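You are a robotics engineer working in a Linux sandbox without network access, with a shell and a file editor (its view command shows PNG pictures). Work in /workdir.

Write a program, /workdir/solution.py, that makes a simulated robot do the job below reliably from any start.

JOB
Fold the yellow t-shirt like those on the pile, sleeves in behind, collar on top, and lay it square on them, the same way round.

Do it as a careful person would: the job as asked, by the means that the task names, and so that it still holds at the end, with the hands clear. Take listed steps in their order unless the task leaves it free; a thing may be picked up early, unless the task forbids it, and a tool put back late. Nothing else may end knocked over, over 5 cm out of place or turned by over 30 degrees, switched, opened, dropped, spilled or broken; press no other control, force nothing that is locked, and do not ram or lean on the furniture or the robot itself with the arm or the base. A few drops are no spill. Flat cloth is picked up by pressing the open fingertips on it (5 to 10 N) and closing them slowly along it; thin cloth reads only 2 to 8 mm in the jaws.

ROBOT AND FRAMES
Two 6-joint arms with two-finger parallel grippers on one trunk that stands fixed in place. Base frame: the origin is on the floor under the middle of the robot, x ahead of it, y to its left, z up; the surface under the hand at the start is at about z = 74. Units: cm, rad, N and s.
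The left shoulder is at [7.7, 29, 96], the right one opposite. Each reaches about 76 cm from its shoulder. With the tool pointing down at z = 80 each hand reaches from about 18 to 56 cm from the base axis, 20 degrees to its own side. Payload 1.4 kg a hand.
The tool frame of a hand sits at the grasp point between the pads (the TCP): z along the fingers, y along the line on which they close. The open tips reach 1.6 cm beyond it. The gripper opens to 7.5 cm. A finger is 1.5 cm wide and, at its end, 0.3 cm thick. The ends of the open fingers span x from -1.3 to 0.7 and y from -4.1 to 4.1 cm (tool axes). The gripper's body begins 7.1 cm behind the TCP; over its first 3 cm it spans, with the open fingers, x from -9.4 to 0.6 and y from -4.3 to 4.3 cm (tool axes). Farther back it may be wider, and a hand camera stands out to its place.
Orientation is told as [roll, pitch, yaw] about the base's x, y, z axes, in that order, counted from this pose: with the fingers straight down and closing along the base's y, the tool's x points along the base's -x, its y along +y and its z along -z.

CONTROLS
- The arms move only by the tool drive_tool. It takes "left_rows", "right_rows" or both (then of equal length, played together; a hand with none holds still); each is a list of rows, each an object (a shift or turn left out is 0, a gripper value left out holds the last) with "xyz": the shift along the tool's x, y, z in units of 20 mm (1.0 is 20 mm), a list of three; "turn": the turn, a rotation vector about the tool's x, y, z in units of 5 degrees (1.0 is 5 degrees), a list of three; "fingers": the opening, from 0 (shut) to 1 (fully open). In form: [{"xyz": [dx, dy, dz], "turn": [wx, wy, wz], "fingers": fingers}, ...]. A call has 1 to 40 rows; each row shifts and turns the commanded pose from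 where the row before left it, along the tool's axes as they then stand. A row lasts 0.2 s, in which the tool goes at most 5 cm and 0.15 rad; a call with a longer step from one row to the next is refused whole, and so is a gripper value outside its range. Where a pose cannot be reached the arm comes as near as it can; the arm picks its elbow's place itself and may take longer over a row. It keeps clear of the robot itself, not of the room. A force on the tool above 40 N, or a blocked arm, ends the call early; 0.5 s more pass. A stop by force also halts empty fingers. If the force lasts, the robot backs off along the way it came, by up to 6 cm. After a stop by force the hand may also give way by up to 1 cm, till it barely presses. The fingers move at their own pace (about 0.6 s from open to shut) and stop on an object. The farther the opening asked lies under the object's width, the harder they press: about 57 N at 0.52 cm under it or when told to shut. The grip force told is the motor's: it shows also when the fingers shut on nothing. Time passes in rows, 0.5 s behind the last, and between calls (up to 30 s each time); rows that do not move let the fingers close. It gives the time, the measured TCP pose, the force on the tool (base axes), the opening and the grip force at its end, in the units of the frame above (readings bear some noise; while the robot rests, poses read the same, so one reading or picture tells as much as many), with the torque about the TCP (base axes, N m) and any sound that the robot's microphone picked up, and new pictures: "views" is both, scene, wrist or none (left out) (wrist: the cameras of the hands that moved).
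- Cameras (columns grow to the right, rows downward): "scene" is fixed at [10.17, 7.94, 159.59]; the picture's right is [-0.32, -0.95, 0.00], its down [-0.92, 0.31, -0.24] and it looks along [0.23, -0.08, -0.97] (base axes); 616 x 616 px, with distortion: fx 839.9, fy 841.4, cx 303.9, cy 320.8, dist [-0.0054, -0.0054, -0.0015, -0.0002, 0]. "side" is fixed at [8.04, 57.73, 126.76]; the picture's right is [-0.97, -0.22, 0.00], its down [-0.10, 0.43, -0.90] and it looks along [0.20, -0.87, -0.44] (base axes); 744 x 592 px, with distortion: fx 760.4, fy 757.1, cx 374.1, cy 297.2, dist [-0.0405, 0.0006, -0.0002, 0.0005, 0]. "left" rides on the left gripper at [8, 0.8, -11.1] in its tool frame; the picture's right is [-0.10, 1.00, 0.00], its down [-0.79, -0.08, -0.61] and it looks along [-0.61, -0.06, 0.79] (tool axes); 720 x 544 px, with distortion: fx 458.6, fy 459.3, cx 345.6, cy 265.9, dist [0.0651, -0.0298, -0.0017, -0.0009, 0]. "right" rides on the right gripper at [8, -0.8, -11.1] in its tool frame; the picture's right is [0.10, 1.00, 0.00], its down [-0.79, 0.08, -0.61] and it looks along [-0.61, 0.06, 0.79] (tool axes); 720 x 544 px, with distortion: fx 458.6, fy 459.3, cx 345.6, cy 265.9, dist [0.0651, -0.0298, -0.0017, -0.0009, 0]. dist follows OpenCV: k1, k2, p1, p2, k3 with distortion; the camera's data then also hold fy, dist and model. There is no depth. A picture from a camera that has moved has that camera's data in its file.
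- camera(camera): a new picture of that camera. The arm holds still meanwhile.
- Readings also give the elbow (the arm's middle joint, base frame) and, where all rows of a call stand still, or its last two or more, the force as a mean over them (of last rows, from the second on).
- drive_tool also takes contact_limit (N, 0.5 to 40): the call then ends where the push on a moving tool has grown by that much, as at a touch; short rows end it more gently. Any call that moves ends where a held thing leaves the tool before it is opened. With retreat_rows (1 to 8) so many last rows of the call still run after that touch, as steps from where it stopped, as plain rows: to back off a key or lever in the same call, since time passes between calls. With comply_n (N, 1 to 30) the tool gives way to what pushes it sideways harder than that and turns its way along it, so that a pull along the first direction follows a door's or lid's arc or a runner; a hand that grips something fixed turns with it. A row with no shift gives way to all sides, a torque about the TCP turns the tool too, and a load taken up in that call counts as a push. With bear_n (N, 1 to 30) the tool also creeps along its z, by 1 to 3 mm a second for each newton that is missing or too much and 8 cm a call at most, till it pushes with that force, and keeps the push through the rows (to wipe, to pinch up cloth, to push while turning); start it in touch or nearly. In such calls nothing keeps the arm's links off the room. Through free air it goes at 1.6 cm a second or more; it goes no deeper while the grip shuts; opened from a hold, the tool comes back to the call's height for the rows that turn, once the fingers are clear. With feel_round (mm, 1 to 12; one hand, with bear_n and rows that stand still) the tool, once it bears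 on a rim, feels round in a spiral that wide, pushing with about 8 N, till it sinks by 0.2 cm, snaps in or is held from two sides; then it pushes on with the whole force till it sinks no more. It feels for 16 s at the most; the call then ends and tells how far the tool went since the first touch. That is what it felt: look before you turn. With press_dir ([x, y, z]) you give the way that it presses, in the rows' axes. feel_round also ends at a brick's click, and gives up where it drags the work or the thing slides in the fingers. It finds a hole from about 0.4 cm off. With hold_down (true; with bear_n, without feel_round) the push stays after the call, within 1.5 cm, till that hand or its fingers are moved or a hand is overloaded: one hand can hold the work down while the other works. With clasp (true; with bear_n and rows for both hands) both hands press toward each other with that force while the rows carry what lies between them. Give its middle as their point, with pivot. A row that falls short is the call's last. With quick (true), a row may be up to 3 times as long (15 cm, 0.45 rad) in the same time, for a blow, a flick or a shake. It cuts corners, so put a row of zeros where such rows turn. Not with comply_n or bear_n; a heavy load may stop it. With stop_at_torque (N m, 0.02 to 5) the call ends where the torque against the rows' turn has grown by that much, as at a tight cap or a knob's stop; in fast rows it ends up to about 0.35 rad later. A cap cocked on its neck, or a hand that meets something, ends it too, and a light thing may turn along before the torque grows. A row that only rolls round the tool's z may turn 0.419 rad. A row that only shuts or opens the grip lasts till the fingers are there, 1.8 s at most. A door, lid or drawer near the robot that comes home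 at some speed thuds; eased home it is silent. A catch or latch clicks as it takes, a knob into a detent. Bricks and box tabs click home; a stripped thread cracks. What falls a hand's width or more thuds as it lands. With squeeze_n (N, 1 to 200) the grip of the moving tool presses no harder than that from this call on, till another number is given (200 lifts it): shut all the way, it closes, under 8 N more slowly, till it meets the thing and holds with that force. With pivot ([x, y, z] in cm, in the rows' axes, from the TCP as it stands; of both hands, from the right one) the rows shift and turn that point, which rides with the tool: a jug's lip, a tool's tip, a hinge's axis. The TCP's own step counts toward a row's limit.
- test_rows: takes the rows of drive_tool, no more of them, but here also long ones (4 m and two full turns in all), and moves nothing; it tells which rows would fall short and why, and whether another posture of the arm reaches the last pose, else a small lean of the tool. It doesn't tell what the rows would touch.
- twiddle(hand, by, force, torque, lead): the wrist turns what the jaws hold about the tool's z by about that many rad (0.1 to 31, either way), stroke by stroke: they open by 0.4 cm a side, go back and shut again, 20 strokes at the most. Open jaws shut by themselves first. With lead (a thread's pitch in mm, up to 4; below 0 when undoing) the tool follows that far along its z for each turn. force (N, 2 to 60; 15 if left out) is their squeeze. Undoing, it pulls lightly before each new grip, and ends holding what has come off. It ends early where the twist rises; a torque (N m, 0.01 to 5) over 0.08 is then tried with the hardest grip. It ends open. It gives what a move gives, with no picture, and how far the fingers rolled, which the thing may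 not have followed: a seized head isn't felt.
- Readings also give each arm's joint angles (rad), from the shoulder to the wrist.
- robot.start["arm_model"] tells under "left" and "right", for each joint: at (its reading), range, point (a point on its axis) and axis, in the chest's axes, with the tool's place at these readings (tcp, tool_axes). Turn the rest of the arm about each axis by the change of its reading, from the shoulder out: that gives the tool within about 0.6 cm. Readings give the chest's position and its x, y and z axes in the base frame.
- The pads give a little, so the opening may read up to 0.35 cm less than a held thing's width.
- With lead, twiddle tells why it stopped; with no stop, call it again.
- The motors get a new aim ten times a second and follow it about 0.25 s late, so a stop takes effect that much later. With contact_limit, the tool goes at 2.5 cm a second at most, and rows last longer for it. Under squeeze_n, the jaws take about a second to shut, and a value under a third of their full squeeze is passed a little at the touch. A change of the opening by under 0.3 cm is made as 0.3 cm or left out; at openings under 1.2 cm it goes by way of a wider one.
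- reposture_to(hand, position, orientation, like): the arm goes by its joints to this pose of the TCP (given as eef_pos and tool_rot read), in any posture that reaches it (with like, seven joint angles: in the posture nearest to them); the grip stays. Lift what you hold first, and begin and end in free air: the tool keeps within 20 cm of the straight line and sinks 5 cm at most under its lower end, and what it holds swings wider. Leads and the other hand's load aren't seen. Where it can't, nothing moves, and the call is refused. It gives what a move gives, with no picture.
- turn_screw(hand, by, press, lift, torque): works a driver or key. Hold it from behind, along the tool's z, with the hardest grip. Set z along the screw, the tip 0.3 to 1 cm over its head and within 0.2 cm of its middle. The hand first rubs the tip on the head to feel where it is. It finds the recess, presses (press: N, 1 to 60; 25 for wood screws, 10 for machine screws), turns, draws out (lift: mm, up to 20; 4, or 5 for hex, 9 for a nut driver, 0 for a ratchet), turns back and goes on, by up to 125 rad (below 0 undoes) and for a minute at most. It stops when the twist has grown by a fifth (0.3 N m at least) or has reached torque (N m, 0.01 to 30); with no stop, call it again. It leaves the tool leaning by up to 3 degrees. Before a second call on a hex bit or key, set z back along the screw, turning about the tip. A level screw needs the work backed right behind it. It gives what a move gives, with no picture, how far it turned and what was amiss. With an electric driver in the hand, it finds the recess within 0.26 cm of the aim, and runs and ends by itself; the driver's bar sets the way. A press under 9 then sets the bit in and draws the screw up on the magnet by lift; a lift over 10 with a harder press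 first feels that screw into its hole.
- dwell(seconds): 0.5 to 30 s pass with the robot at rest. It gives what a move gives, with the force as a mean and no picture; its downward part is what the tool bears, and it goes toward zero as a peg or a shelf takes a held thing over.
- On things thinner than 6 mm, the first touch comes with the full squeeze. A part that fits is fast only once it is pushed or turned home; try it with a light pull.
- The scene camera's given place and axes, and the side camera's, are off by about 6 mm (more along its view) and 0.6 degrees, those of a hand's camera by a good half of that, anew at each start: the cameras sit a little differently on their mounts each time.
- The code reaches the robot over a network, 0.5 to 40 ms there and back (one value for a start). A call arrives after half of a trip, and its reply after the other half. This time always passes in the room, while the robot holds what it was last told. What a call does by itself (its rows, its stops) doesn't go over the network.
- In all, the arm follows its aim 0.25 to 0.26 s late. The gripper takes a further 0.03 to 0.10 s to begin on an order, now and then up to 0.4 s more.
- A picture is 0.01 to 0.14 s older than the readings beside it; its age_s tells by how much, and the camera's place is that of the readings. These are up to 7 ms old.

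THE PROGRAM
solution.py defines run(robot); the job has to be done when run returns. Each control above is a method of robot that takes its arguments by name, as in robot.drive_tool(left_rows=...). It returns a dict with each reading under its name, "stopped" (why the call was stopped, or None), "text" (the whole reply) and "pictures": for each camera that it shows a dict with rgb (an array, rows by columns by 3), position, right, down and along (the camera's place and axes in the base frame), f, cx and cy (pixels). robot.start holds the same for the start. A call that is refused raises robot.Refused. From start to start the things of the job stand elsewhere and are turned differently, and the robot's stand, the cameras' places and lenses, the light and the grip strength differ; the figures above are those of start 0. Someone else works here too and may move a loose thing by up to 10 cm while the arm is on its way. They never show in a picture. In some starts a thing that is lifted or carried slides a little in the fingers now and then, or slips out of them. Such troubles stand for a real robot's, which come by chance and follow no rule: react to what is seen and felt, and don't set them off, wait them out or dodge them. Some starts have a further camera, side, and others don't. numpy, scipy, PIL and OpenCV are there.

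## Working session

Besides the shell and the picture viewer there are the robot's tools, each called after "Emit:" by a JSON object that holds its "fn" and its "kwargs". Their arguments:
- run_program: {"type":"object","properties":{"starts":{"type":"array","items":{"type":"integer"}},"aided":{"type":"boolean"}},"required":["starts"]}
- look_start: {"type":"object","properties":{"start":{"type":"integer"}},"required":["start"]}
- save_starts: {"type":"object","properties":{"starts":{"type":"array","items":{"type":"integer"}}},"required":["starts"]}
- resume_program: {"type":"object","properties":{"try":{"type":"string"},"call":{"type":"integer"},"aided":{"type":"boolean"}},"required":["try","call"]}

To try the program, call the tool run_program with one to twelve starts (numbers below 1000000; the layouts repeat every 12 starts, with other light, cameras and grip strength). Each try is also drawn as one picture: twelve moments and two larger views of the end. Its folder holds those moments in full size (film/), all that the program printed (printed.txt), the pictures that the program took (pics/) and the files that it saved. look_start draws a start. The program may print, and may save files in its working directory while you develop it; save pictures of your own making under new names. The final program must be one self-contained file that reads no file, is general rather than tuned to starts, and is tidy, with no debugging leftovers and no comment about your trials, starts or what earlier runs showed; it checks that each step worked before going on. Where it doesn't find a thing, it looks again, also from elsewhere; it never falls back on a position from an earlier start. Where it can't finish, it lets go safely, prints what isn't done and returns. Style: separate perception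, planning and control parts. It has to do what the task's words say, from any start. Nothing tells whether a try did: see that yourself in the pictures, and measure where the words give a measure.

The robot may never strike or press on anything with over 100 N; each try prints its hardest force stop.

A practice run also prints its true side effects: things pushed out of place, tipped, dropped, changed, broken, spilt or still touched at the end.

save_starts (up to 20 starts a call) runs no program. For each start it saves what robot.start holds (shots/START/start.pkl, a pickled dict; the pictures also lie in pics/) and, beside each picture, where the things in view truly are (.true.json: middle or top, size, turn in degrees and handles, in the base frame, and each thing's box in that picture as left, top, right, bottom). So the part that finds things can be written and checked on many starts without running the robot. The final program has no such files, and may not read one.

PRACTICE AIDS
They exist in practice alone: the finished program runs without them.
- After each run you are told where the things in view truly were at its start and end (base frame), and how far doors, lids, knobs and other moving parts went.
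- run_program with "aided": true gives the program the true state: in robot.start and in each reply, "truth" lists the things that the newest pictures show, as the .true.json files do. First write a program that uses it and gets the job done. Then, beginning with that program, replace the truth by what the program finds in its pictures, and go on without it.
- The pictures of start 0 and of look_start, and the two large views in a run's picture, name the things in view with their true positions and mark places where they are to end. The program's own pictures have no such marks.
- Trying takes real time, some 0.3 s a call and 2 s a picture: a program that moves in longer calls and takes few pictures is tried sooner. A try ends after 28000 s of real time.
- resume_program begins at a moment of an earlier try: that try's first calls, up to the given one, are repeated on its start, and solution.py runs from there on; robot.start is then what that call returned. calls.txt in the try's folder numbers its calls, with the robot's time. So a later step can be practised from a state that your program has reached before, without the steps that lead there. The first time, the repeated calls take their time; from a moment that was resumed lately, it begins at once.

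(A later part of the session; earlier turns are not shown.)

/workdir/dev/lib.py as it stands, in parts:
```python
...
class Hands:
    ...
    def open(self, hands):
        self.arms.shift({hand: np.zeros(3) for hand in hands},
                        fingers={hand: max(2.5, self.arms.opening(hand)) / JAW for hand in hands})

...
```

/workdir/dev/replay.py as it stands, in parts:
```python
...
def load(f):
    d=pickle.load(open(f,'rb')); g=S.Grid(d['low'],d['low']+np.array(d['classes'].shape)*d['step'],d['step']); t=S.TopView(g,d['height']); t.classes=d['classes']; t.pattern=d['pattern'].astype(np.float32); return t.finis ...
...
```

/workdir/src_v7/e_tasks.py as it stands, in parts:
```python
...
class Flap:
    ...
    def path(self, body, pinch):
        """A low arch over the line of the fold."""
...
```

```bash
cd /workdir; cat src/c2_shirt.py; cat tools/after.py tools/pick.py; ls dev tools exp
```

```text
# ======================================================================================
# Perception: how the shirt lies
# ======================================================================================

def resample(polygon, count):
    closed = np.vstack([polygon, polygon[:1]])
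    along = np.r_[0, np.cumsum(length(np.diff(closed, axis=0)))]
    steps = np.linspace(0, along[-1], count, endpoint=False)
    return np.stack([np.interp(steps, along, coordinate) for coordinate in closed.T], -1)


class Shirt:
    """The flat t-shirt, from its middle: so far toward the collar, so far to the side."""

    HEM, ARMPIT, CUFF, SHOULDER, COLLAR = np.array([(-19, 14.1), (2, 14.1), (7.5, 22.4), (14.4, 12.9), (18.7, 5.1)])
    HALF = np.array([HEM, ARMPIT, (0.6, 17.5), CUFF, SHOULDER, (17.6, 6.0), COLLAR, (17.7, 2.0)])
    OUTLINE = np.vstack([HALF, HALF[::-1] * [1, -1]])
    CHEST = np.array([8.0, 0.0])       # where the print is
    NECK = np.array([17.7, 0.0])
    GRID = Grid.around((0, 0), 65, 0.25)
    DEPTH = GRID.depth(GRID.fill(OUTLINE))
    EDGE = resample(OUTLINE, 110)

    @staticmethod
    def near_sleeve(points):
        return (points[:, 0] > -5) & (np.abs(points[:, 1]) > 10)


@dataclass
class Layout(Frame):
    """The shirt's pose on the table, and its folds in their order.

    A fold is a line in the shirt's frame: the heading of its normal, and its distance from the shirt's middle."""
    folds: np.ndarray
    misfit: float = 0.0
    face: int = 1            # of the part before the folds: 1 up, -1 down

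    @staticmethod
    def beyond(fold, points):
        return points @ direction(fold[0]) - fold[1]

    def place(self, points):
        """Where points of the shirt lie on the table."""
        for fold in self.folds:
            points = points - 2 * np.maximum(self.beyond(fold, points), 0)[..., None] * direction(fold[0])
        return self.to_table(points)

    def depth(self, points):
        """How far inside the folded shirt's outline points on the table lie."""
        def inside(local, folds):
            if not len(folds):
                return Shirt.GRID.sample(Shirt.DEPTH, local)
            beyond = self.beyond(folds[-1], local)
            mirrored = local - 2 * beyond[..., None] * direction(folds[-1][0])
            return np.minimum(np.maximum(inside(local, folds[:-1]), inside(mirrored, folds[:-1])), -beyond)
        return inside(self.to_local(points), self.folds)

    def exposed(self, point):
        """Whether that point of the shirt is clear of the parts that a fold brings over or under it."""
        depths = [Shirt.GRID.sample(Shirt.DEPTH, point - 2 * self.beyond(fold, point) * direction(fold[0]))
                  for fold in self.folds if abs(self.beyond(fold, point)) > 4]
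        return all(depth < -1 for depth in depths)

    def fitted(self, top, sleeves=True):
        """The nearest layout that matches the outline in a top view; the sleeves may be left out of account."""
        def layout(values):
            return Layout(values[:2], values[2], values[3:].reshape(-1, 2))

        def misses(values):
            trial = layout(values)
            return np.r_[trial.depth(seen), np.minimum(top.grid.sample(top.depth, trial.place(own)), 0)]

        seen, own = top.edge, Shirt.EDGE
        if not sleeves:
            seen, own = seen[~Shirt.near_sleeve(self.to_local(seen))], own[~Shirt.near_sleeve(own)]
        first = np.r_[self.origin, self.turn, np.ravel(self.folds)]
        scale = np.r_[1, 1, 0.05, np.tile([0.05, 1], len(self.folds))]
        result = optimize.least_squares(misses, first, x_scale=scale, loss="soft_l1", f_scale=0.7, max_nfev=25)
        found = layout(result.x)
        found.misfit = math.sqrt(2 * result.cost / len(seen))
        turned_over = sum(self.beyond(fold, Shirt.CHEST) > 0 for fold in found.folds)
        found.face = (1 if top.print_at is not None else -1) * (-1) ** turned_over
        return found


@dataclass
class Yoke(Frame):
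    """The pose of the shirt's upper part, where collar and shoulders lie open and form a piece of the outline."""
    misfit: float = 0.0
    face: int = 1            # 1 up, -1 down

    BAND = Grid((13.0, -11.25), (21.0, 12.0), 0.75).points().reshape(-1, 2)
    BAND = BAND[np.abs(Shirt.GRID.sample(Shirt.DEPTH, BAND)) < 1.2]
    DEPTH = Shirt.GRID.sample(Shirt.DEPTH, BAND)
    WEIGHT = np.where(np.abs(BAND[:, 1]) < 8, 1.0, 0.5)

    def place(self, points):
        return self.to_table(points)

    def exposed(self, point):
        return True

    @classmethod
    def misses(cls, top, frame):
        seen = np.clip(top.grid.sample(top.depth, frame.to_table(cls.BAND)), -2.5, 2.5)
        return (seen - cls.DEPTH) * cls.WEIGHT

    @classmethod
    def near(cls, top, neck, turn):
        """The best fit near that place and heading of the neck."""
        def frame(values):
            return Frame(values[:2] - Shirt.NECK[0] * direction(values[2]), values[2])

        fit = optimize.least_squares(lambda values: cls.misses(top, frame(values)), np.r_[neck, turn],
                                     x_scale=(1, 1, 0.1), loss="soft_l1", f_scale=0.3, max_nfev=20)
        yoke = cls(frame(fit.x).origin, fit.x[2], math.sqrt(2 * fit.cost / len(cls.BAND)), -1)
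        if top.print_at is not None:
            yoke.face = 1
            yoke.misfit += 0.12 * max(0.0, length(yoke.to_table(Shirt.CHEST) - top.print_at) - 2.0)
        return yoke

    @classmethod
    def best(cls, top):
        necks = resample(top.outline, 220)
        turns = heading(np.roll(necks, -11, 0) - np.roll(necks, 11, 0)) - np.pi / 2
        origins = necks - Shirt.NECK[0] * direction(turns)
        rough = np.abs(cls.misses(top, Frame(origins[:, None], turns[:, None]))).mean(-1)
        if top.print_at is not None:
            rough += 0.15 * np.maximum(length(origins + Shirt.CHEST[0] * direction(turns) - top.print_at) - 2, 0)
        return min((cls.near(top, necks[pick], turns[pick]) for pick in rough.argsort()[:8]), key=lambda yoke: yoke.misfit)


class Recogniser:
    """Explains the shirt's outline as that of a shirt that lies flat or is folded over once."""

    PATCH = Grid((-33, -33), (33, 33), 1.0)
    TURNS = np.radians(np.arange(0, 360, 10))

    def __init__(self):
        self.folds = [np.zeros((0, 2))] + [np.array([[angle, offset]]) for offset in (1.5, 5, 8.5, 12, 15.5)
                                           for angle in np.radians(np.arange(0, 360, 15))]
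        points, self.centres, shapes = self.PATCH.points().reshape(-1, 2), [], []
        for folds in self.folds:
            layout = Layout(np.zeros(2), 0.0, folds)
            self.centres.append(points[layout.depth(points) > 0].mean(0))
            shapes.append(layout.depth(points + self.centres[-1]) > 0)
        self.shapes = np.array(shapes, np.float32)

    def recognise(self, top):
        """The shirt's layout and its yoke; None for what cannot be made out. A small bundle has to fit the better."""
        layout, yoke = self.layout(top) if top.area > 670 else None, Yoke.best(top)
        log("  SEEN", layout and (show(layout), layout.face), show(yoke), round(yoke.misfit, 2), yoke.face)  # DEV
        if layout and layout.misfit > (1.15 if top.area > 900 else 0.75):
            layout = None
        agreed = layout and length(layout.place(Shirt.NECK) - yoke.place(Shirt.NECK)) < 2.5
        limit = (0.4 if top.area > 520 else 0.23) if yoke.face > 0 else 0.33 if agreed else 0.2
        return layout, yoke if yoke.misfit < limit else None

    def layout(self, top):
        points = self.PATCH.points().reshape(-1, 2)
        frames = [np.array([direction(turn), left_of(direction(turn))]) for turn in self.TURNS]
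        seen = np.array([top.grid.read(top.cloth, top.centre + points @ frame) for frame in frames], np.float32)
        common = seen @ self.shapes.T
        overlap = common / (seen.sum(1)[:, None] + self.shapes.sum(1) - common)
        picks = [np.unravel_index(index, overlap.shape) for index in (-overlap).argsort(None)[:14]]
        picks.append((overlap[:, 0].argmax(), 0))
        layouts = [Layout(top.centre - self.centres[j] @ frames[i], self.TURNS[i], self.folds[j]).fitted(top)
                   for i, j in picks]
        return min(layouts, key=lambda layout: layout.misfit + 0.1 * len(layout.folds) + self.stray_print(layout, top))

    @staticmethod
    def stray_print(layout, top):
        """A penalty where the print shows far from the chest."""
        if top.print_at is None:
            return 0.0
        return 0.1 * max(0.0, length(layout.place(Shirt.CHEST) - top.print_at) - 5)
"""after.py run key [cols width size]: sheet of the surveys last made before log lines starting with key"""
import glob,re,os,sys
picks=[]
for d in sorted(glob.glob(f'/workdir/runs/{sys.argv[1]}_start*'),key=lambda d:int(d.split('start')[-1])):
    n=0
    for l in open(d+'/log.txt'):
        if 'SURVEY' in l: n=int(l.split()[1])
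        if re.match(sys.argv[2],l.strip()):
            for o in map(int,os.environ.get('O','0').split(',')):
                p=f"{sys.argv[1]}_{d.split('start')[-1]}:{n+o}"
                if p not in picks and os.path.exists(d+f'/top{n+o:02d}.pkl'): picks.append(p)
print(len(picks)); os.system('python3 /workdir/tools/pick.py '+' '.join(sys.argv[3:6] or ['8','235','56'])+' '+' '.join(picks))
"""pick.py cols width size run_start:no ..."""
import sys,glob; sys.path.insert(0,'/workdir/tools')
from tops import *
T=[];L=[]
for a in sys.argv[4:]:
    r,k=a.split(':'); r=r if '_' in r else r+'_start*'; r=r.replace('_','_start') if 'start' not in r else r
    o,lab=render(glob.glob(f'/workdir/runs/{r}/top{int(k):02d}.pkl')[0],float(sys.argv[3])); T.append(o); L.append(a+' '+lab)
sheet(T,int(sys.argv[1]),int(sys.argv[2]),'/workdir/v/a.jpg',L)
dev:
__pycache__
ba.py
ba2.py
ba3.py
cal2.py
cal3.py
cal4.py
cal5.py
cal6.py
cam.py
chk.py
col.npz
cstats.py
ctl.py
dbg1.py
devtools.py
err0.pkl
err1.pkl
err2.pkl
err3.pkl
err4.pkl
err5.pkl
err6.pkl
err7.pkl
err8.pkl
err9.pkl
fake.py
fit_test.py
fitcol.py
fitcol2.py
fitcol3.py
kin.py
lanes.py
lib.py
loadtop.py
ltest.py
maps.py
match.py
models
otest.py
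reach.py
replay.py
shifts.py
site.py
site2.py
sites.py
t.py
t1.py
t2.py
t3.py
t4.py
views.py
yokes.pkl
yokes.py
ytest.py

exp:
c1.py
calib.py
common.py
e1.py
e10.py
e11.py
e12.py
e13.py
e14.py
e15.py
e16.py
e2.py
e3.py
e4.py
e5.py
e6.py
e7.py
e8.py
e9.py
h1.py
p1.py
p2.py
p3.py
p4.py
p5.py
p6.py
p7.py
p8.py
q1.py
q2.py
r1.py
v.py

tools:
after.py
brief.py
build.py
crop.py
ends.py
last.sh
mix.py
peek.py
pick.py
pics.sh
pinches.py
row.sh
seq.py
sheet.py
show.sh
slays.py
sub.py
tops.py
```

```bash
cd /workdir; cat dev/devtools.py; cat tools/tops.py; python3 - <<'E'
import pickle,glob,sys
sys.path.insert(0,'dev')
d=pickle.load(open('runs/105_start58/top05.pkl','rb'))
print(d.keys() if isinstance(d,dict) else type(d))
E
```

```text
import json,glob,time,os,pickle,numpy as np,cv2
from scipy.spatial.transform import Rotation as _R
np.set_printoptions(precision=1,suppress=True,linewidth=250,legacy='1.25')
_log=None; _t=[time.time()]; T0=time.time(); N=[0]
def log(*a):
    global _log
    if not os.getcwd().startswith('/workdir/runs'): return print(*a)
    if _log is None: _log=open('log.txt','a')
    print(*a,file=_log,flush=True)
def truth(arms,name='yellow'):
    for t in arms.reading.get('truth',[]):
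        if name in t['name']: return t
def tlog(arms):
    y=truth(arms)
    if y: log('  T',y['own_corners'],y['neck'],y['lies_open'],y['top_z']); return np.array(y['own_corners']),np.array(y['neck'])
def trace(arms,reply,hands):
    H=('left','right')
    with open('cmd.jsonl','a') as f: f.write(json.dumps({'t':arms.reading['time_s'],'p':{h:arms.read_pose(h)[0].tolist() for h in H},'sent':{h:[arms.sent[h][0].tolist(),arms.sent[h][1].tolist()] for h in H}})+'\n')
    o=f"t={reply['time_s']} ({time.time()-_t[0]:.0f}s)"; _t[0]=time.time()
    for h in hands:
        p,R=arms.pose(h); c,C=arms.told[h]
        o+=f" {h[0]}:{p} e{p-c} {np.degrees(np.linalg.norm(_R.from_matrix(R@C.T).as_rotvec())):.1f}d F{arms.force(h).round(0)} w{arms.opening(h)}"
    ex={k[:150]:str(v)[:100] for k,v in reply.items() if k not in arms.robot.start and k not in('pictures','truth','text') and not any(w in k for w in('allow','mean','stop'))}
    log(o.replace('  ',' '),(reply['stopped'] or '')[:80].replace('the force on the tool changed by as much as was asked','touch'),ex or '')
def dump(arms,top):
    N[0]+=1; tlog(arms)
    cl=top.cloth
    if not cl.any(): return
    c=np.argwhere(cl); lo=np.maximum(c.min(0)-60,0); hi=c.max(0)+60; sl=(slice(lo[0],hi[0]),slice(lo[1],hi[1]))
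    pickle.dump(dict(low=top.grid.place(lo),step=top.grid.step,height=top.height,classes=top.classes[sl],pattern=top.pattern[sl].astype(np.float16),colours=top.colours[sl],truth=arms.reading.get('truth'),t=arms.reading['time_s']),open(f'top{N[0]:02d}.pkl','wb'))
    log('  SURVEY',N[0],'area',round(top.grid.area(cl)),'t',arms.reading['time_s'],'cpu',round(time.process_time()),'real',round(time.time()-T0))
def mark(points):
    f=f'top{N[0]:02d}.pkl'
    if os.path.exists(f): d=pickle.load(open(f,'rb')); d['marks']=points; pickle.dump(d,open(f,'wb'))
def save_state(**k): pickle.dump(k,open('state.pkl','wb'))
def resume(arms):
    H=('left','right'); found=None
    if arms.reading['time_s']>0:
        best=9
        for f in sorted(glob.glob(f'/workdir/runs/*_start{start_no()}/cmd.jsonl')):
            for l in open(f):
                e=json.loads(l)
                if 'sent' in e and abs(e['t']-arms.reading['time_s'])<20:
                    d=max(np.abs(np.array(e['p'][h])-arms.read_pose(h)[0]).max() for h in H)+0.01*abs(e['t']-arms.reading['time_s'])
                    if d<=best: best=d; arms.sent={h:(np.array(e['sent'][h][0]),np.array(e['sent'][h][1])) for h in H}; found=f
        log('match',round(best,2))
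        log('resumed',found)
        st=pickle.load(open(os.path.dirname(found)+'/state.pkl','rb')); pickle.dump(st,open('state.pkl','wb'))
        if len(st['errors']['left'])==12: st['errors']=pickle.load(open(f'/workdir/dev/err{start_no()}.pkl','rb'))
        arms.calibration.adopt(st['errors']); arms.recalibrate()
        return st
def start_of(robot):
    return robot.start if 'arm_model' in robot.start else pickle.load(open(f'/workdir/shots/{start_no() if start_no()<60 else 0}/start.pkl','rb'))
def start_no(): return int(os.getcwd().split('start')[-1].split('_')[0])
def overlay(view,pts,name,marks=()):
    im=view.rgb[...,::-1].copy()
    for p in view.project(pts):
        if abs(p).max()<2000: cv2.circle(im,tuple(int(x) for x in p),1,(255,0,255),-1)
    for m in marks: cv2.drawMarker(im,tuple(int(x) for x in view.project(np.asarray(m))),(255,255,0),cv2.MARKER_CROSS,14,1)
    cv2.imwrite(name,im)
def show(f):
    o=f'({f.origin[0]:.1f},{f.origin[1]:.1f},{np.degrees(f.turn)%360:.0f})'
    if hasattr(f,'folds'): o+=' folds'+str([(round(np.degrees(a)%360),round(float(d),1)) for a,d in f.folds])+f' misfit {f.misfit:.2f}'
    if hasattr(f,'size'): o+=f' size {f.size} h{f.height} fill {f.filled:.2f} stray {f.stray:.1f}'
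    return o
def _pack(x): return (type(x).__name__,dict(x.__dict__)) if hasattr(x,'origin') else x
def _unpack(x,G): return G[x[0]](**x[1]) if isinstance(x,tuple) else x
KEYS=('lane','lays','flaps','expected','hem','refusals'); CFG={'stop':(),'max_t':1e9,'steps':99}
def calls():
    return CFG.get('calls',0)
def checkpoint(job,step):
    t=job.arms.reading['time_s']; log('STEP',step.__name__,'t',t,'call',calls())
    st=dict(step=step.__name__,errors=job.arms.calibration.errors,seen=job.room.seen,pile=_pack(job.room.pile),sent=job.arms.sent,t=t,call=calls(),
            p={h:job.arms.read_pose(h)[0] for h in('left','right')},**{k:_pack(getattr(job,k)) for k in KEYS})
    pickle.dump(st,open(f'state{calls():04d}.pkl','wb')); CFG['steps']-=1
    return step.__name__ in CFG['stop'] or t>CFG['max_t'] or CFG['steps']<0
def restore(job):
    A=job.arms; t=A.reading['time_s']
    class Counting:
        def __init__(s,r): s.r=r
        def __getattr__(s,k):
            f=getattr(s.r,k)
            if not callable(f) or k=='Refused': return f
            def g(**kw): CFG['calls']=calls()+1; return f(**kw)
            return g
    A.robot=Counting(A.robot)
    if t==0: return None
    best=(9,)
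    for f in sorted(glob.glob(f'/workdir/runs/*_start{start_no()}/state0*.pkl')):
        s=pickle.load(open(f,'rb')); d=max(np.abs(s['p'][h]-A.read_pose(h)[0]).max() for h in s['p'])+0.1*abs(s['t']-t)
        if d<best[0]-1e-6: best=(d,f,s)
    d,f,s=best; log('resumed',f,round(d,2)); G=type(job).__init__.__globals__; CFG['calls']=s['call']
    A.sent={h:(v[0]+A.read_pose(h)[0]-s['p'][h],v[1]) for h,v in s['sent'].items()}; A.calibration.adopt(s['errors']); A.recalibrate(); job.room.seen=s['seen']; job.room.pile=_unpack(s['pile'],G); job.room.update()
    for k in KEYS:
        if k in s: setattr(job,k,_unpack(s[k],G))
    return getattr(job,{'fold_side':'fold_sides'}.get(s['step'],s['step']))
def variant(first): return int(os.path.basename(os.getcwd())[:3])-first
def start_of(robot):
    if 'arm_model' in robot.start:
        if os.getcwd().startswith('/workdir/runs'): pickle.dump({k:v for k,v in robot.start.items() if k in('arm_model','chest position')},open(f'/workdir/dev/models/{start_no()}.pkl','wb'))
        return robot.start
    return pickle.load(open(f'/workdir/dev/models/{start_no()}.pkl','rb'))

def snap(arms):
    if not CFG.get('snap'): return
    for c in CFG['snap']:
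        try: arms.robot.camera(camera=c)
        except Exception as e: pass

def widths(o):
    return ' '.join('/'.join(f"{(s*o[np.abs(o[:,0]-x)<1.5,1]).max():.1f}" if (np.abs(o[:,0]-x)<1.5).any() else '-' for s in(1,-1)) for x in(13,7,1,-5,-11,-17))
"""tops.py run [starts] : sheet of surveys, one row per start"""
import sys,glob,pickle,cv2,numpy as np,re,os
sys.path.insert(0,'/workdir/tools'); from sheet import sheet
def render(f,size=62,marks=True,res=0.15):
    d=pickle.load(open(f,'rb')); im=d['colours']; st=d['step']; n=int(size/st)
    c=np.argwhere(d['classes']==3); ctr=(c.min(0)+c.max(0))//2 if len(c) else np.array(im.shape[:2])//2
    P=np.pad(im,((n,n),(n,n),(0,0))); lo=ctr-n//2; o=P[lo[0]+n:lo[0]+2*n,lo[1]+n:lo[1]+2*n][::-1,::-1,::-1].copy(); low=d['low']+lo*st
    o=np.clip(o*(150/max(np.percentile(o[...,2],90),60)),0,255).astype(np.uint8)
    px=lambda p:(int(n-1-(p[1]-low[1])/st),int(n-1-(p[0]-low[0])/st))
    for v in range(-60,100,10):
        cv2.putText(o,str(v),(px([0,v])[0]-8,n-3),0,0.35,(255,255,255)); cv2.putText(o,str(v),(0,px([v,0])[1]+3),0,0.35,(255,255,255))
    y=[t for t in (d['truth'] or []) if 'yellow' in t['name']]; lab=''
    if y and marks:
        for p,col in zip(y[0]['own_corners']+[y[0]['neck']],[(0,0,255)]*2+[(255,0,0)]*2+[(255,255,255)]): cv2.circle(o,px(p),4,col,1 if p[2]<74.35 else 2)
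        lab=str(y[0]['lies_open'])
    for p in d.get('marks',[]): cv2.drawMarker(o,px(p),(255,0,255),cv2.MARKER_CROSS,10,2)
    return o,lab
if __name__=='__main__':
    run=sys.argv[1]; w=int(os.environ.get('W',250)); size=float(os.environ.get('S',56)); sel=os.environ.get('K')
    dirs=sorted(glob.glob(f'/workdir/runs/{run}_start*'),key=lambda d:int(d.split('start')[-1]))
    if len(sys.argv)>2: dirs=[d for d in dirs if d.split('start')[-1] in sys.argv[2:]]
    rows=[eval(f"sorted(glob.glob(d+'/top*.pkl'))[{sel or ':'}]") for d in dirs]; m=max(map(len,rows)); T=[];L=[]
    cols=int(os.environ.get('C',0))
    for d,r in zip(dirs,rows):
        for k in range(len(r) if cols else m):
            if k<len(r): o,lab=render(r[k],size); T.append(o); L.append(d.split('start')[-1]+':'+r[k][-6:-4]+' '+lab)
            else: T.append(np.zeros((9,9,3),np.uint8)); L.append('')
    sheet(T,cols or m,w,'/workdir/v/a.jpg',L)
dict_keys(['low', 'step', 'height', 'classes', 'pattern', 'colours', 'truth', 't', 'marks'])
```

```bash
cd /workdir; cat > tools/pile.py <<'E'
"""pile.py run starts: true pile pose per survey, where it changes"""
import pickle,glob,sys,numpy as np
for s in sys.argv[2:]:
    last=None;o=s+': '
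    for f in sorted(glob.glob(f'/workdir/runs/{sys.argv[1]}_start{s}/top*.pkl')):
        d=pickle.load(open(f,'rb'))
        r=[t for t in d['truth'] or [] if 'red' in t['name']]
        if not r: continue
        r=r[0]; c=np.array(r.get('middle') or r.get('top') or r.get('center')); k=[v for kk,v in r.items() if 'turn' in kk or 'yaw' in kk][0]
        cur=np.r_[c[:2],k]
        if last is None or np.abs(cur-last).max()>0.25: o+=f" #{f[-6:-4]}@{d['t']:.0f} {cur.round(1)}"; last=cur
    print(o)
E
python3 -c "
import pickle
d=pickle.load(open('runs/105_start58/top02.pkl','rb')); print(d['truth'])"; python3 tools/pile.py 105 48 49 50 51 52 53 54 55 56 57 58 59
```

```text
[{'name': 'yellow t-shirt', 'centre': [50.9, 33.1, 76.2], 'corners': [[40.0, 38.1, 75.0], [52.1, 24.0, 77.3], [61.8, 32.0, 74.9], [48.5, 43.7, 75.3]], 'top_z': 80.1, 'own_corners': [[45.5, 28.3, 75.7], [45.7, 31.5, 74.1], [51.4, 30.3, 74.1], [45.0, 43.2, 74.1]], 'lies_open': 0.23, 'neck': [54.3, 34.9, 74.4]}, {'name': 'folded red t-shirt', 'centre': [51.7, -7.2, 79.1], 'size': [18.0, 19.9, 2.0], 'yaw': -61.0, 'tilt': 0, 'foot_top_z': [78.1, 80.1]}, {'name': 'folded white t-shirt', 'centre': [51.8, -8.0, 77.0], 'size': [18.0, 19.9, 2.0], 'yaw': -60.0, 'tilt': 0, 'foot_top_z': [75.8, 78.3]}, {'name': 'folded blue t-shirt', 'centre': [52.0, -7.1, 75.0], 'size': [18.0, 19.9, 2.0], 'yaw': -63.0, 'tilt': 0, 'foot_top_z': [73.7, 76.2]}, {'name': 'clothes basket', 'centre': [83.8, -16.5, 78.2], 'size': [30.0, 23.0, 8.5], 'yaw': -90.0, 'tilt': 0, 'foot_top_z': [74.0, 82.5]}]Traceback (most recent call last):
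  File "/workdir/tools/pile.py", line 10, in <module>
    cur=np.r_[c[:2],k]
              ~^^^^
IndexError: too many indices for array: array is 0-dimensional, but 1 were indexed
```

```bash
cd /workdir; sed -i "s/c=np.array(r.get('middle') or r.get('top') or r.get('center'))/c=np.array(r['centre'])/" tools/pile.py; python3 tools/pile.py 105 48 49 50 51 52 53 54 55 56 57 58 59; grep -v '^t=' runs/105_start58/log.txt | cut -c1-170 | grep -v -E 'close|option|SEEN|  T \[' | head -150
```

```text
48:  #01@4 [  37.9  -35.3 -109. ]
49:  #01@4 [ 33.9 -22.  -93. ]
50:  #01@4 [ 31.5 -24.2 -86. ]
51:  #01@5 [  40.1  -31.5 -122. ]
52:  #01@4 [ 36.3 -36.4 -85. ]
53:  #01@4 [ 29.7 -39.1 -88. ]
54:  #01@4 [  50.   -23.7 -111. ]
55:  #01@4 [ 32.6 -25.4 -91. ] #09@324 [ 32.6 -25.7 -90. ] #10@373 [ 32.6 -26.5 -84. ]
56:  #01@5 [ 47.6 -25.7 -97. ] #15@491 [ 47.7 -25.2 -95. ]
57:  #01@4 [ 43.4 -25.6 -90. ]
58:  #02@86 [ 51.7  -7.2 -61. ] #10@406 [ 49.8  -5.4 -78. ] #14@605 [ 49.8  -4.8 -79. ] #20@850 [ 52.9  -5.9 -93. ]
59:  #02@81 [ 59.1  -8.7 -27. ]
STEP get_bearings t 0.0 call 0
  SURVEY 1 area 260 t 5.2 cpu 2 real 8
  used slllllrrrr {'left': array([ 0. ,  0.1,  0.5,  0.9,  0.4, -4. ,  0.1,  0. ,  0.2]), 'right': array([-0. ,  0. ,  0.2,  3.2, -0.7, -1.4, -0. , -0.2, -0.1]), 'scene':
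  SURVEY 2 area 299 t 86.5 cpu 12 real 106
  PILE (51.3,-7.8,30) size [18.8 16.9] h4.5 fill 0.94 stray 0.2
STEP spread t 86.5 call 82
  SURVEY 3 area 259 t 89.5 cpu 13 real 111
  pinch {'left': (array([58.7, 30.7]), 10.0, array([ 16., -25.]))} 0.45
  HELD [0.54] 0.0
  LAY tip (42.0,9.0,80)
STEP spread t 115.6 call 98
  SURVEY 4 area 438 t 119.7 cpu 17 real 248
  pinch {'left': (array([41. , 41.1]), 0.0, array([0., 0.]))} 0.03
  HELD [0.23] 0.0
  LAY tip (42.0,9.0,80)
STEP spread t 143.9 call 114
  SURVEY 5 area 567 t 147.3 cpu 21 real 365
  ENDS 34.0 0.6
  LAY ends (33.0,33.0,355) 10.4
  pinch {'left': (array([43.3, 44.6]), 0.0, array([0., 0.])), 'right': (array([44.2, 10.6]), 10.0, array([ 28., -11.]))} 0.59
  HELD [0.24, 0.24] 34.0
  GAP 34.0 43.6
STEP spread t 190.2 call 141
  fill [30.1 31.5] [0.1 0. ] 0.57
  fill [29.  25.5] [ 0.3 -0.3] 0.55
  fill [29.  25.5] [0.6 0.3] 0.47
  fill [29.  25.5] [ 0.4 -0.1] 0.51
  SURVEY 6 area 656 t 212.1 cpu 27 real 586
  APEX 16.2 1.2
  LAY apex (33.0,-12.0,10) 34.0
  pinch {'left': (array([47.2, 19.9]), 10.0, array([-10., -28.])), 'right': (array([32.7, 12.7]), 0.0, array([12., -0.]))} 1.24
  violation 0.35
  HELD [0.22, 0.3] 16.2
  violation 2.55
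  violation 4.28
  violation 7.08
  SHORTER 1.0
  violation 1.36
  GAP 16.2 29.7
  RELANE (33.0,-10.5,5)
  violation 1.25
STEP spread t 258.9 call 187
  fill [46.5 -7.9] [0.6 0.4] 0.28
  fill [ 42.4 -17. ] [1.2 0.6] 0.2
  fill [29.6 -3.2] [0.  0.3] 0.37
  fill [29.3 -2.2] [0.6 0. ] 0.46
  SURVEY 7 area 880 t 281.3 cpu 36 real 886
  APEX 31.5 17.0
  pinch {'left': (array([ 32. , -21.1]), -30.0, array([ 25., -26.]))} 1.15
  HELD [0.19] 0.0
  LAY tip (42.0,9.0,80)
STEP spread t 314.4 call 221
  SURVEY 8 area 464 t 318.0 cpu 40 real 1042
  pinch {'left': (array([57.5, 48.1]), 10.0, array([23., -7.]))} 0.3
  HELD [0.29] 0.0
  LAY tip (42.0,9.0,80)
STEP spread t 342.7 call 237
  SURVEY 9 area 485 t 346.1 cpu 43 real 1166
  ENDS 37.0 0.4
  LAY ends (33.0,33.0,355) 10.4
  pinch {'left': (array([51.9, 46.7]), 0.0, array([10., -7.])), 'right': (array([45.8, 10.2]), 0.0, array([24., -1.]))} 0.41
  HELD [0.23, 0.28] 37.0
  GAP 37.0 46.5
STEP spread t 383.9 call 264
  fill [30.2 21.4] [0.3 0. ] 0.54
  fill [29.4 17.6] [ 0.1 -0.3] 0.6
  fill [29.  15.4] [0.4 0.6] 0.6
  fill [29.  15.4] [0.3 0. ] 0.59
  SURVEY 10 area 759 t 405.9 cpu 49 real 1351
  LAY shoulders (37.5,24.0,345) 10.4
  pinch {'left': (array([52.5, 27.5]), 10.0, array([ -3., -12.])), 'right': (array([34.3, 13.3]), 0.0, array([12.,  2.]))} 0.59
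  HELD [0.23, 0.25] 23.0
  GAP 23.0 26.6
STEP check_flat t 441.6 call 302
  fill [62.9  5.2] [0.1 0.1] 0.71
  SURVEY 11 area 992 t 451.8 cpu 54 real 1529
  FLAT (50.8,23.0,159) folds[] misfit 0.91 [28.  1.] None
  AGAIN 0.19 37.5
  LAY shoulders (37.5,24.0,345) 10.4
  pinch {'left': (array([41.5, 35.3]), -10.0, array([0., 0.])), 'right': (array([36.7, 12.6]), 0.0, array([-5., 17.]))} 0.28
  HELD [0.24, 0.5] 23.2
  GAP 23.2 28.0
STEP check_flat t 486.5 call 329
  fill [31.1 15.1] [ 0.6 -0.1] 0.39
  fill [30.6 18.7] [0.6 0. ] 0.56
  fill [30.1 20. ] [0.4 0. ] 0.47
  fill [30.1 20. ] [0.6 0. ] 0.53
  SURVEY 12 area 1030 t 510.6 cpu 60 real 1715
  FLAT (49.9,22.4,156) folds[] misfit 0.69 [47.  1.] None
  AGAIN 0.11 39.0
  LAY shoulders (37.5,24.0,345) 10.4
  pinch {'left': (array([40.4, 34.6]), -10.0, array([0., 0.])), 'right': (array([34.3, 12.3]), 0.0, array([-6., 23.]))} 0.34
  HELD [0.22, 0.29] 23.1
  GAP 23.1 28.3
  RELANE (36.0,22.5,350)
STEP check_flat t 544.8 call 368
  fill [30.2 18. ] [0.4 0. ] 0.62
  fill [30.1 19.8] [ 0.3 -0.3] 0.55
  fill [29.6 17.5] [0.3 1.1] 0.4
  fill [29.4 17.6] [0.4 0. ] 0.69
  SURVEY 13 area 1128 t 568.5 cpu 66 real 1871
  FLAT (48.8,20.4,170) folds[] misfit 0.27 [27. 46.] None
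  WIDTHS 17.2/17.3 18.0/21.3 14.5/17.7 14.5/14.0 14.3/14.3 13.9/14.3
  FLAP [ 7.3 17.9] 8.1 SleeveFlap
  pinch {'left': (array([38.8,  6.1]), 0.0, array([0., 0.]))} 0.02
  HELD [0.28] 0.0
STEP fold_sides t 584.3 call 398
  fill [30.6 22. ] [0.3 0. ] 0.55
  fill [29.9 21.5] [ 0.3 -0.1] 0.51
  fill [29.4 19.3] [0.4 0.6] 0.43
  fill [29.4 19.3] [0.4 0. ] 0.57
  SURVEY 14 area 830 t 605.3 cpu 70 real 1945
  WIDTHS 7.6/17.4 7.0/21.3 6.2/17.7 7.9/14.0 9.1/14.2 9.4/14.0
  FLAP [  6.9 -21.2] 8.9 SleeveFlap
  pinch {'left': (array([45.3, 40.4]), 0.0, array([0., 0.]))} 0.02
  HELD [0.16] 0.0
STEP fold_sides t 627.0 call 428
  fill [30.5 20.6] [-0.3  0.1] 0.54
  fill [29.3 20.5] [-0.6 -0.4] 0.35
  fill [28.6 18.8] [0.6 0.6] 0.44
  fill [28.6 18.8] [-0.1  0.1] 0.61
  SURVEY 15 area 674 t 648.5 cpu 74 real 2041
  WIDTHS 9.1/8.7 8.5/8.9 7.0/9.8 8.3/10.5 9.2/11.2 9.6/11.9
  FLAP [-18.7 -11.8] 7.1 HemFlap
  pinch {'left': (array([67.9, 27. ]), 0.0, array([ 39., -29.]))} 0.72
  weak left 0.0
  weak left 0.0
  weak left 0.05
  TROUBLE a pinch took no hold
STEP fold_sides t 680.9 call 466
  fill [65.3  7.1] [0.  0.3] 0.66
  fill [31.6 19.5] [ 0.4 -0.1] 0.41
  SURVEY 16 area 666 t 693.4 cpu 77 real 2157
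  WIDTHS 6.8/11.0 6.7/11.0 6.2/10.7 7.4/11.1 9.2/11.2 10.5/10.8
  FLAP [-22.4 -10.2] 7.1 HemFlap
  pinch {'left': (array([71.3, 24.7]), 20.0, array([ 46., -14.]))} 1.43
  weak left 0.0
  weak left 0.0
  HELD [0.3] 0.0
STEP fold_sides t 728.5 call 496
  fill [67.1  8.5] [0.  0.3] 0.57
  SURVEY 17 area 598 t 737.4 cpu 79 real 2287
  WIDTHS 4.5/8.4 5.2/13.0 5.6/12.0 6.9/10.7 9.2/9.6 10.8/6.9
  FLAP [  6.8 -12.8] 8.9 SleeveFlap
  pinch {'left': (array([43.9, 32.1]), 0.0, array([0., 0.]))} 0.01
  HELD [0.48] 0.0
STEP fold_sides t 751.9 call 514
  fill [66.9  8.5] [0.  0.3] 0.64
  SURVEY 18 area 632 t 758.9 cpu 81 real 2336
  WIDTHS 5.6/9.5 6.0/11.0 5.9/10.9 6.8/10.7 9.1/10.1 10.8/8.5
```

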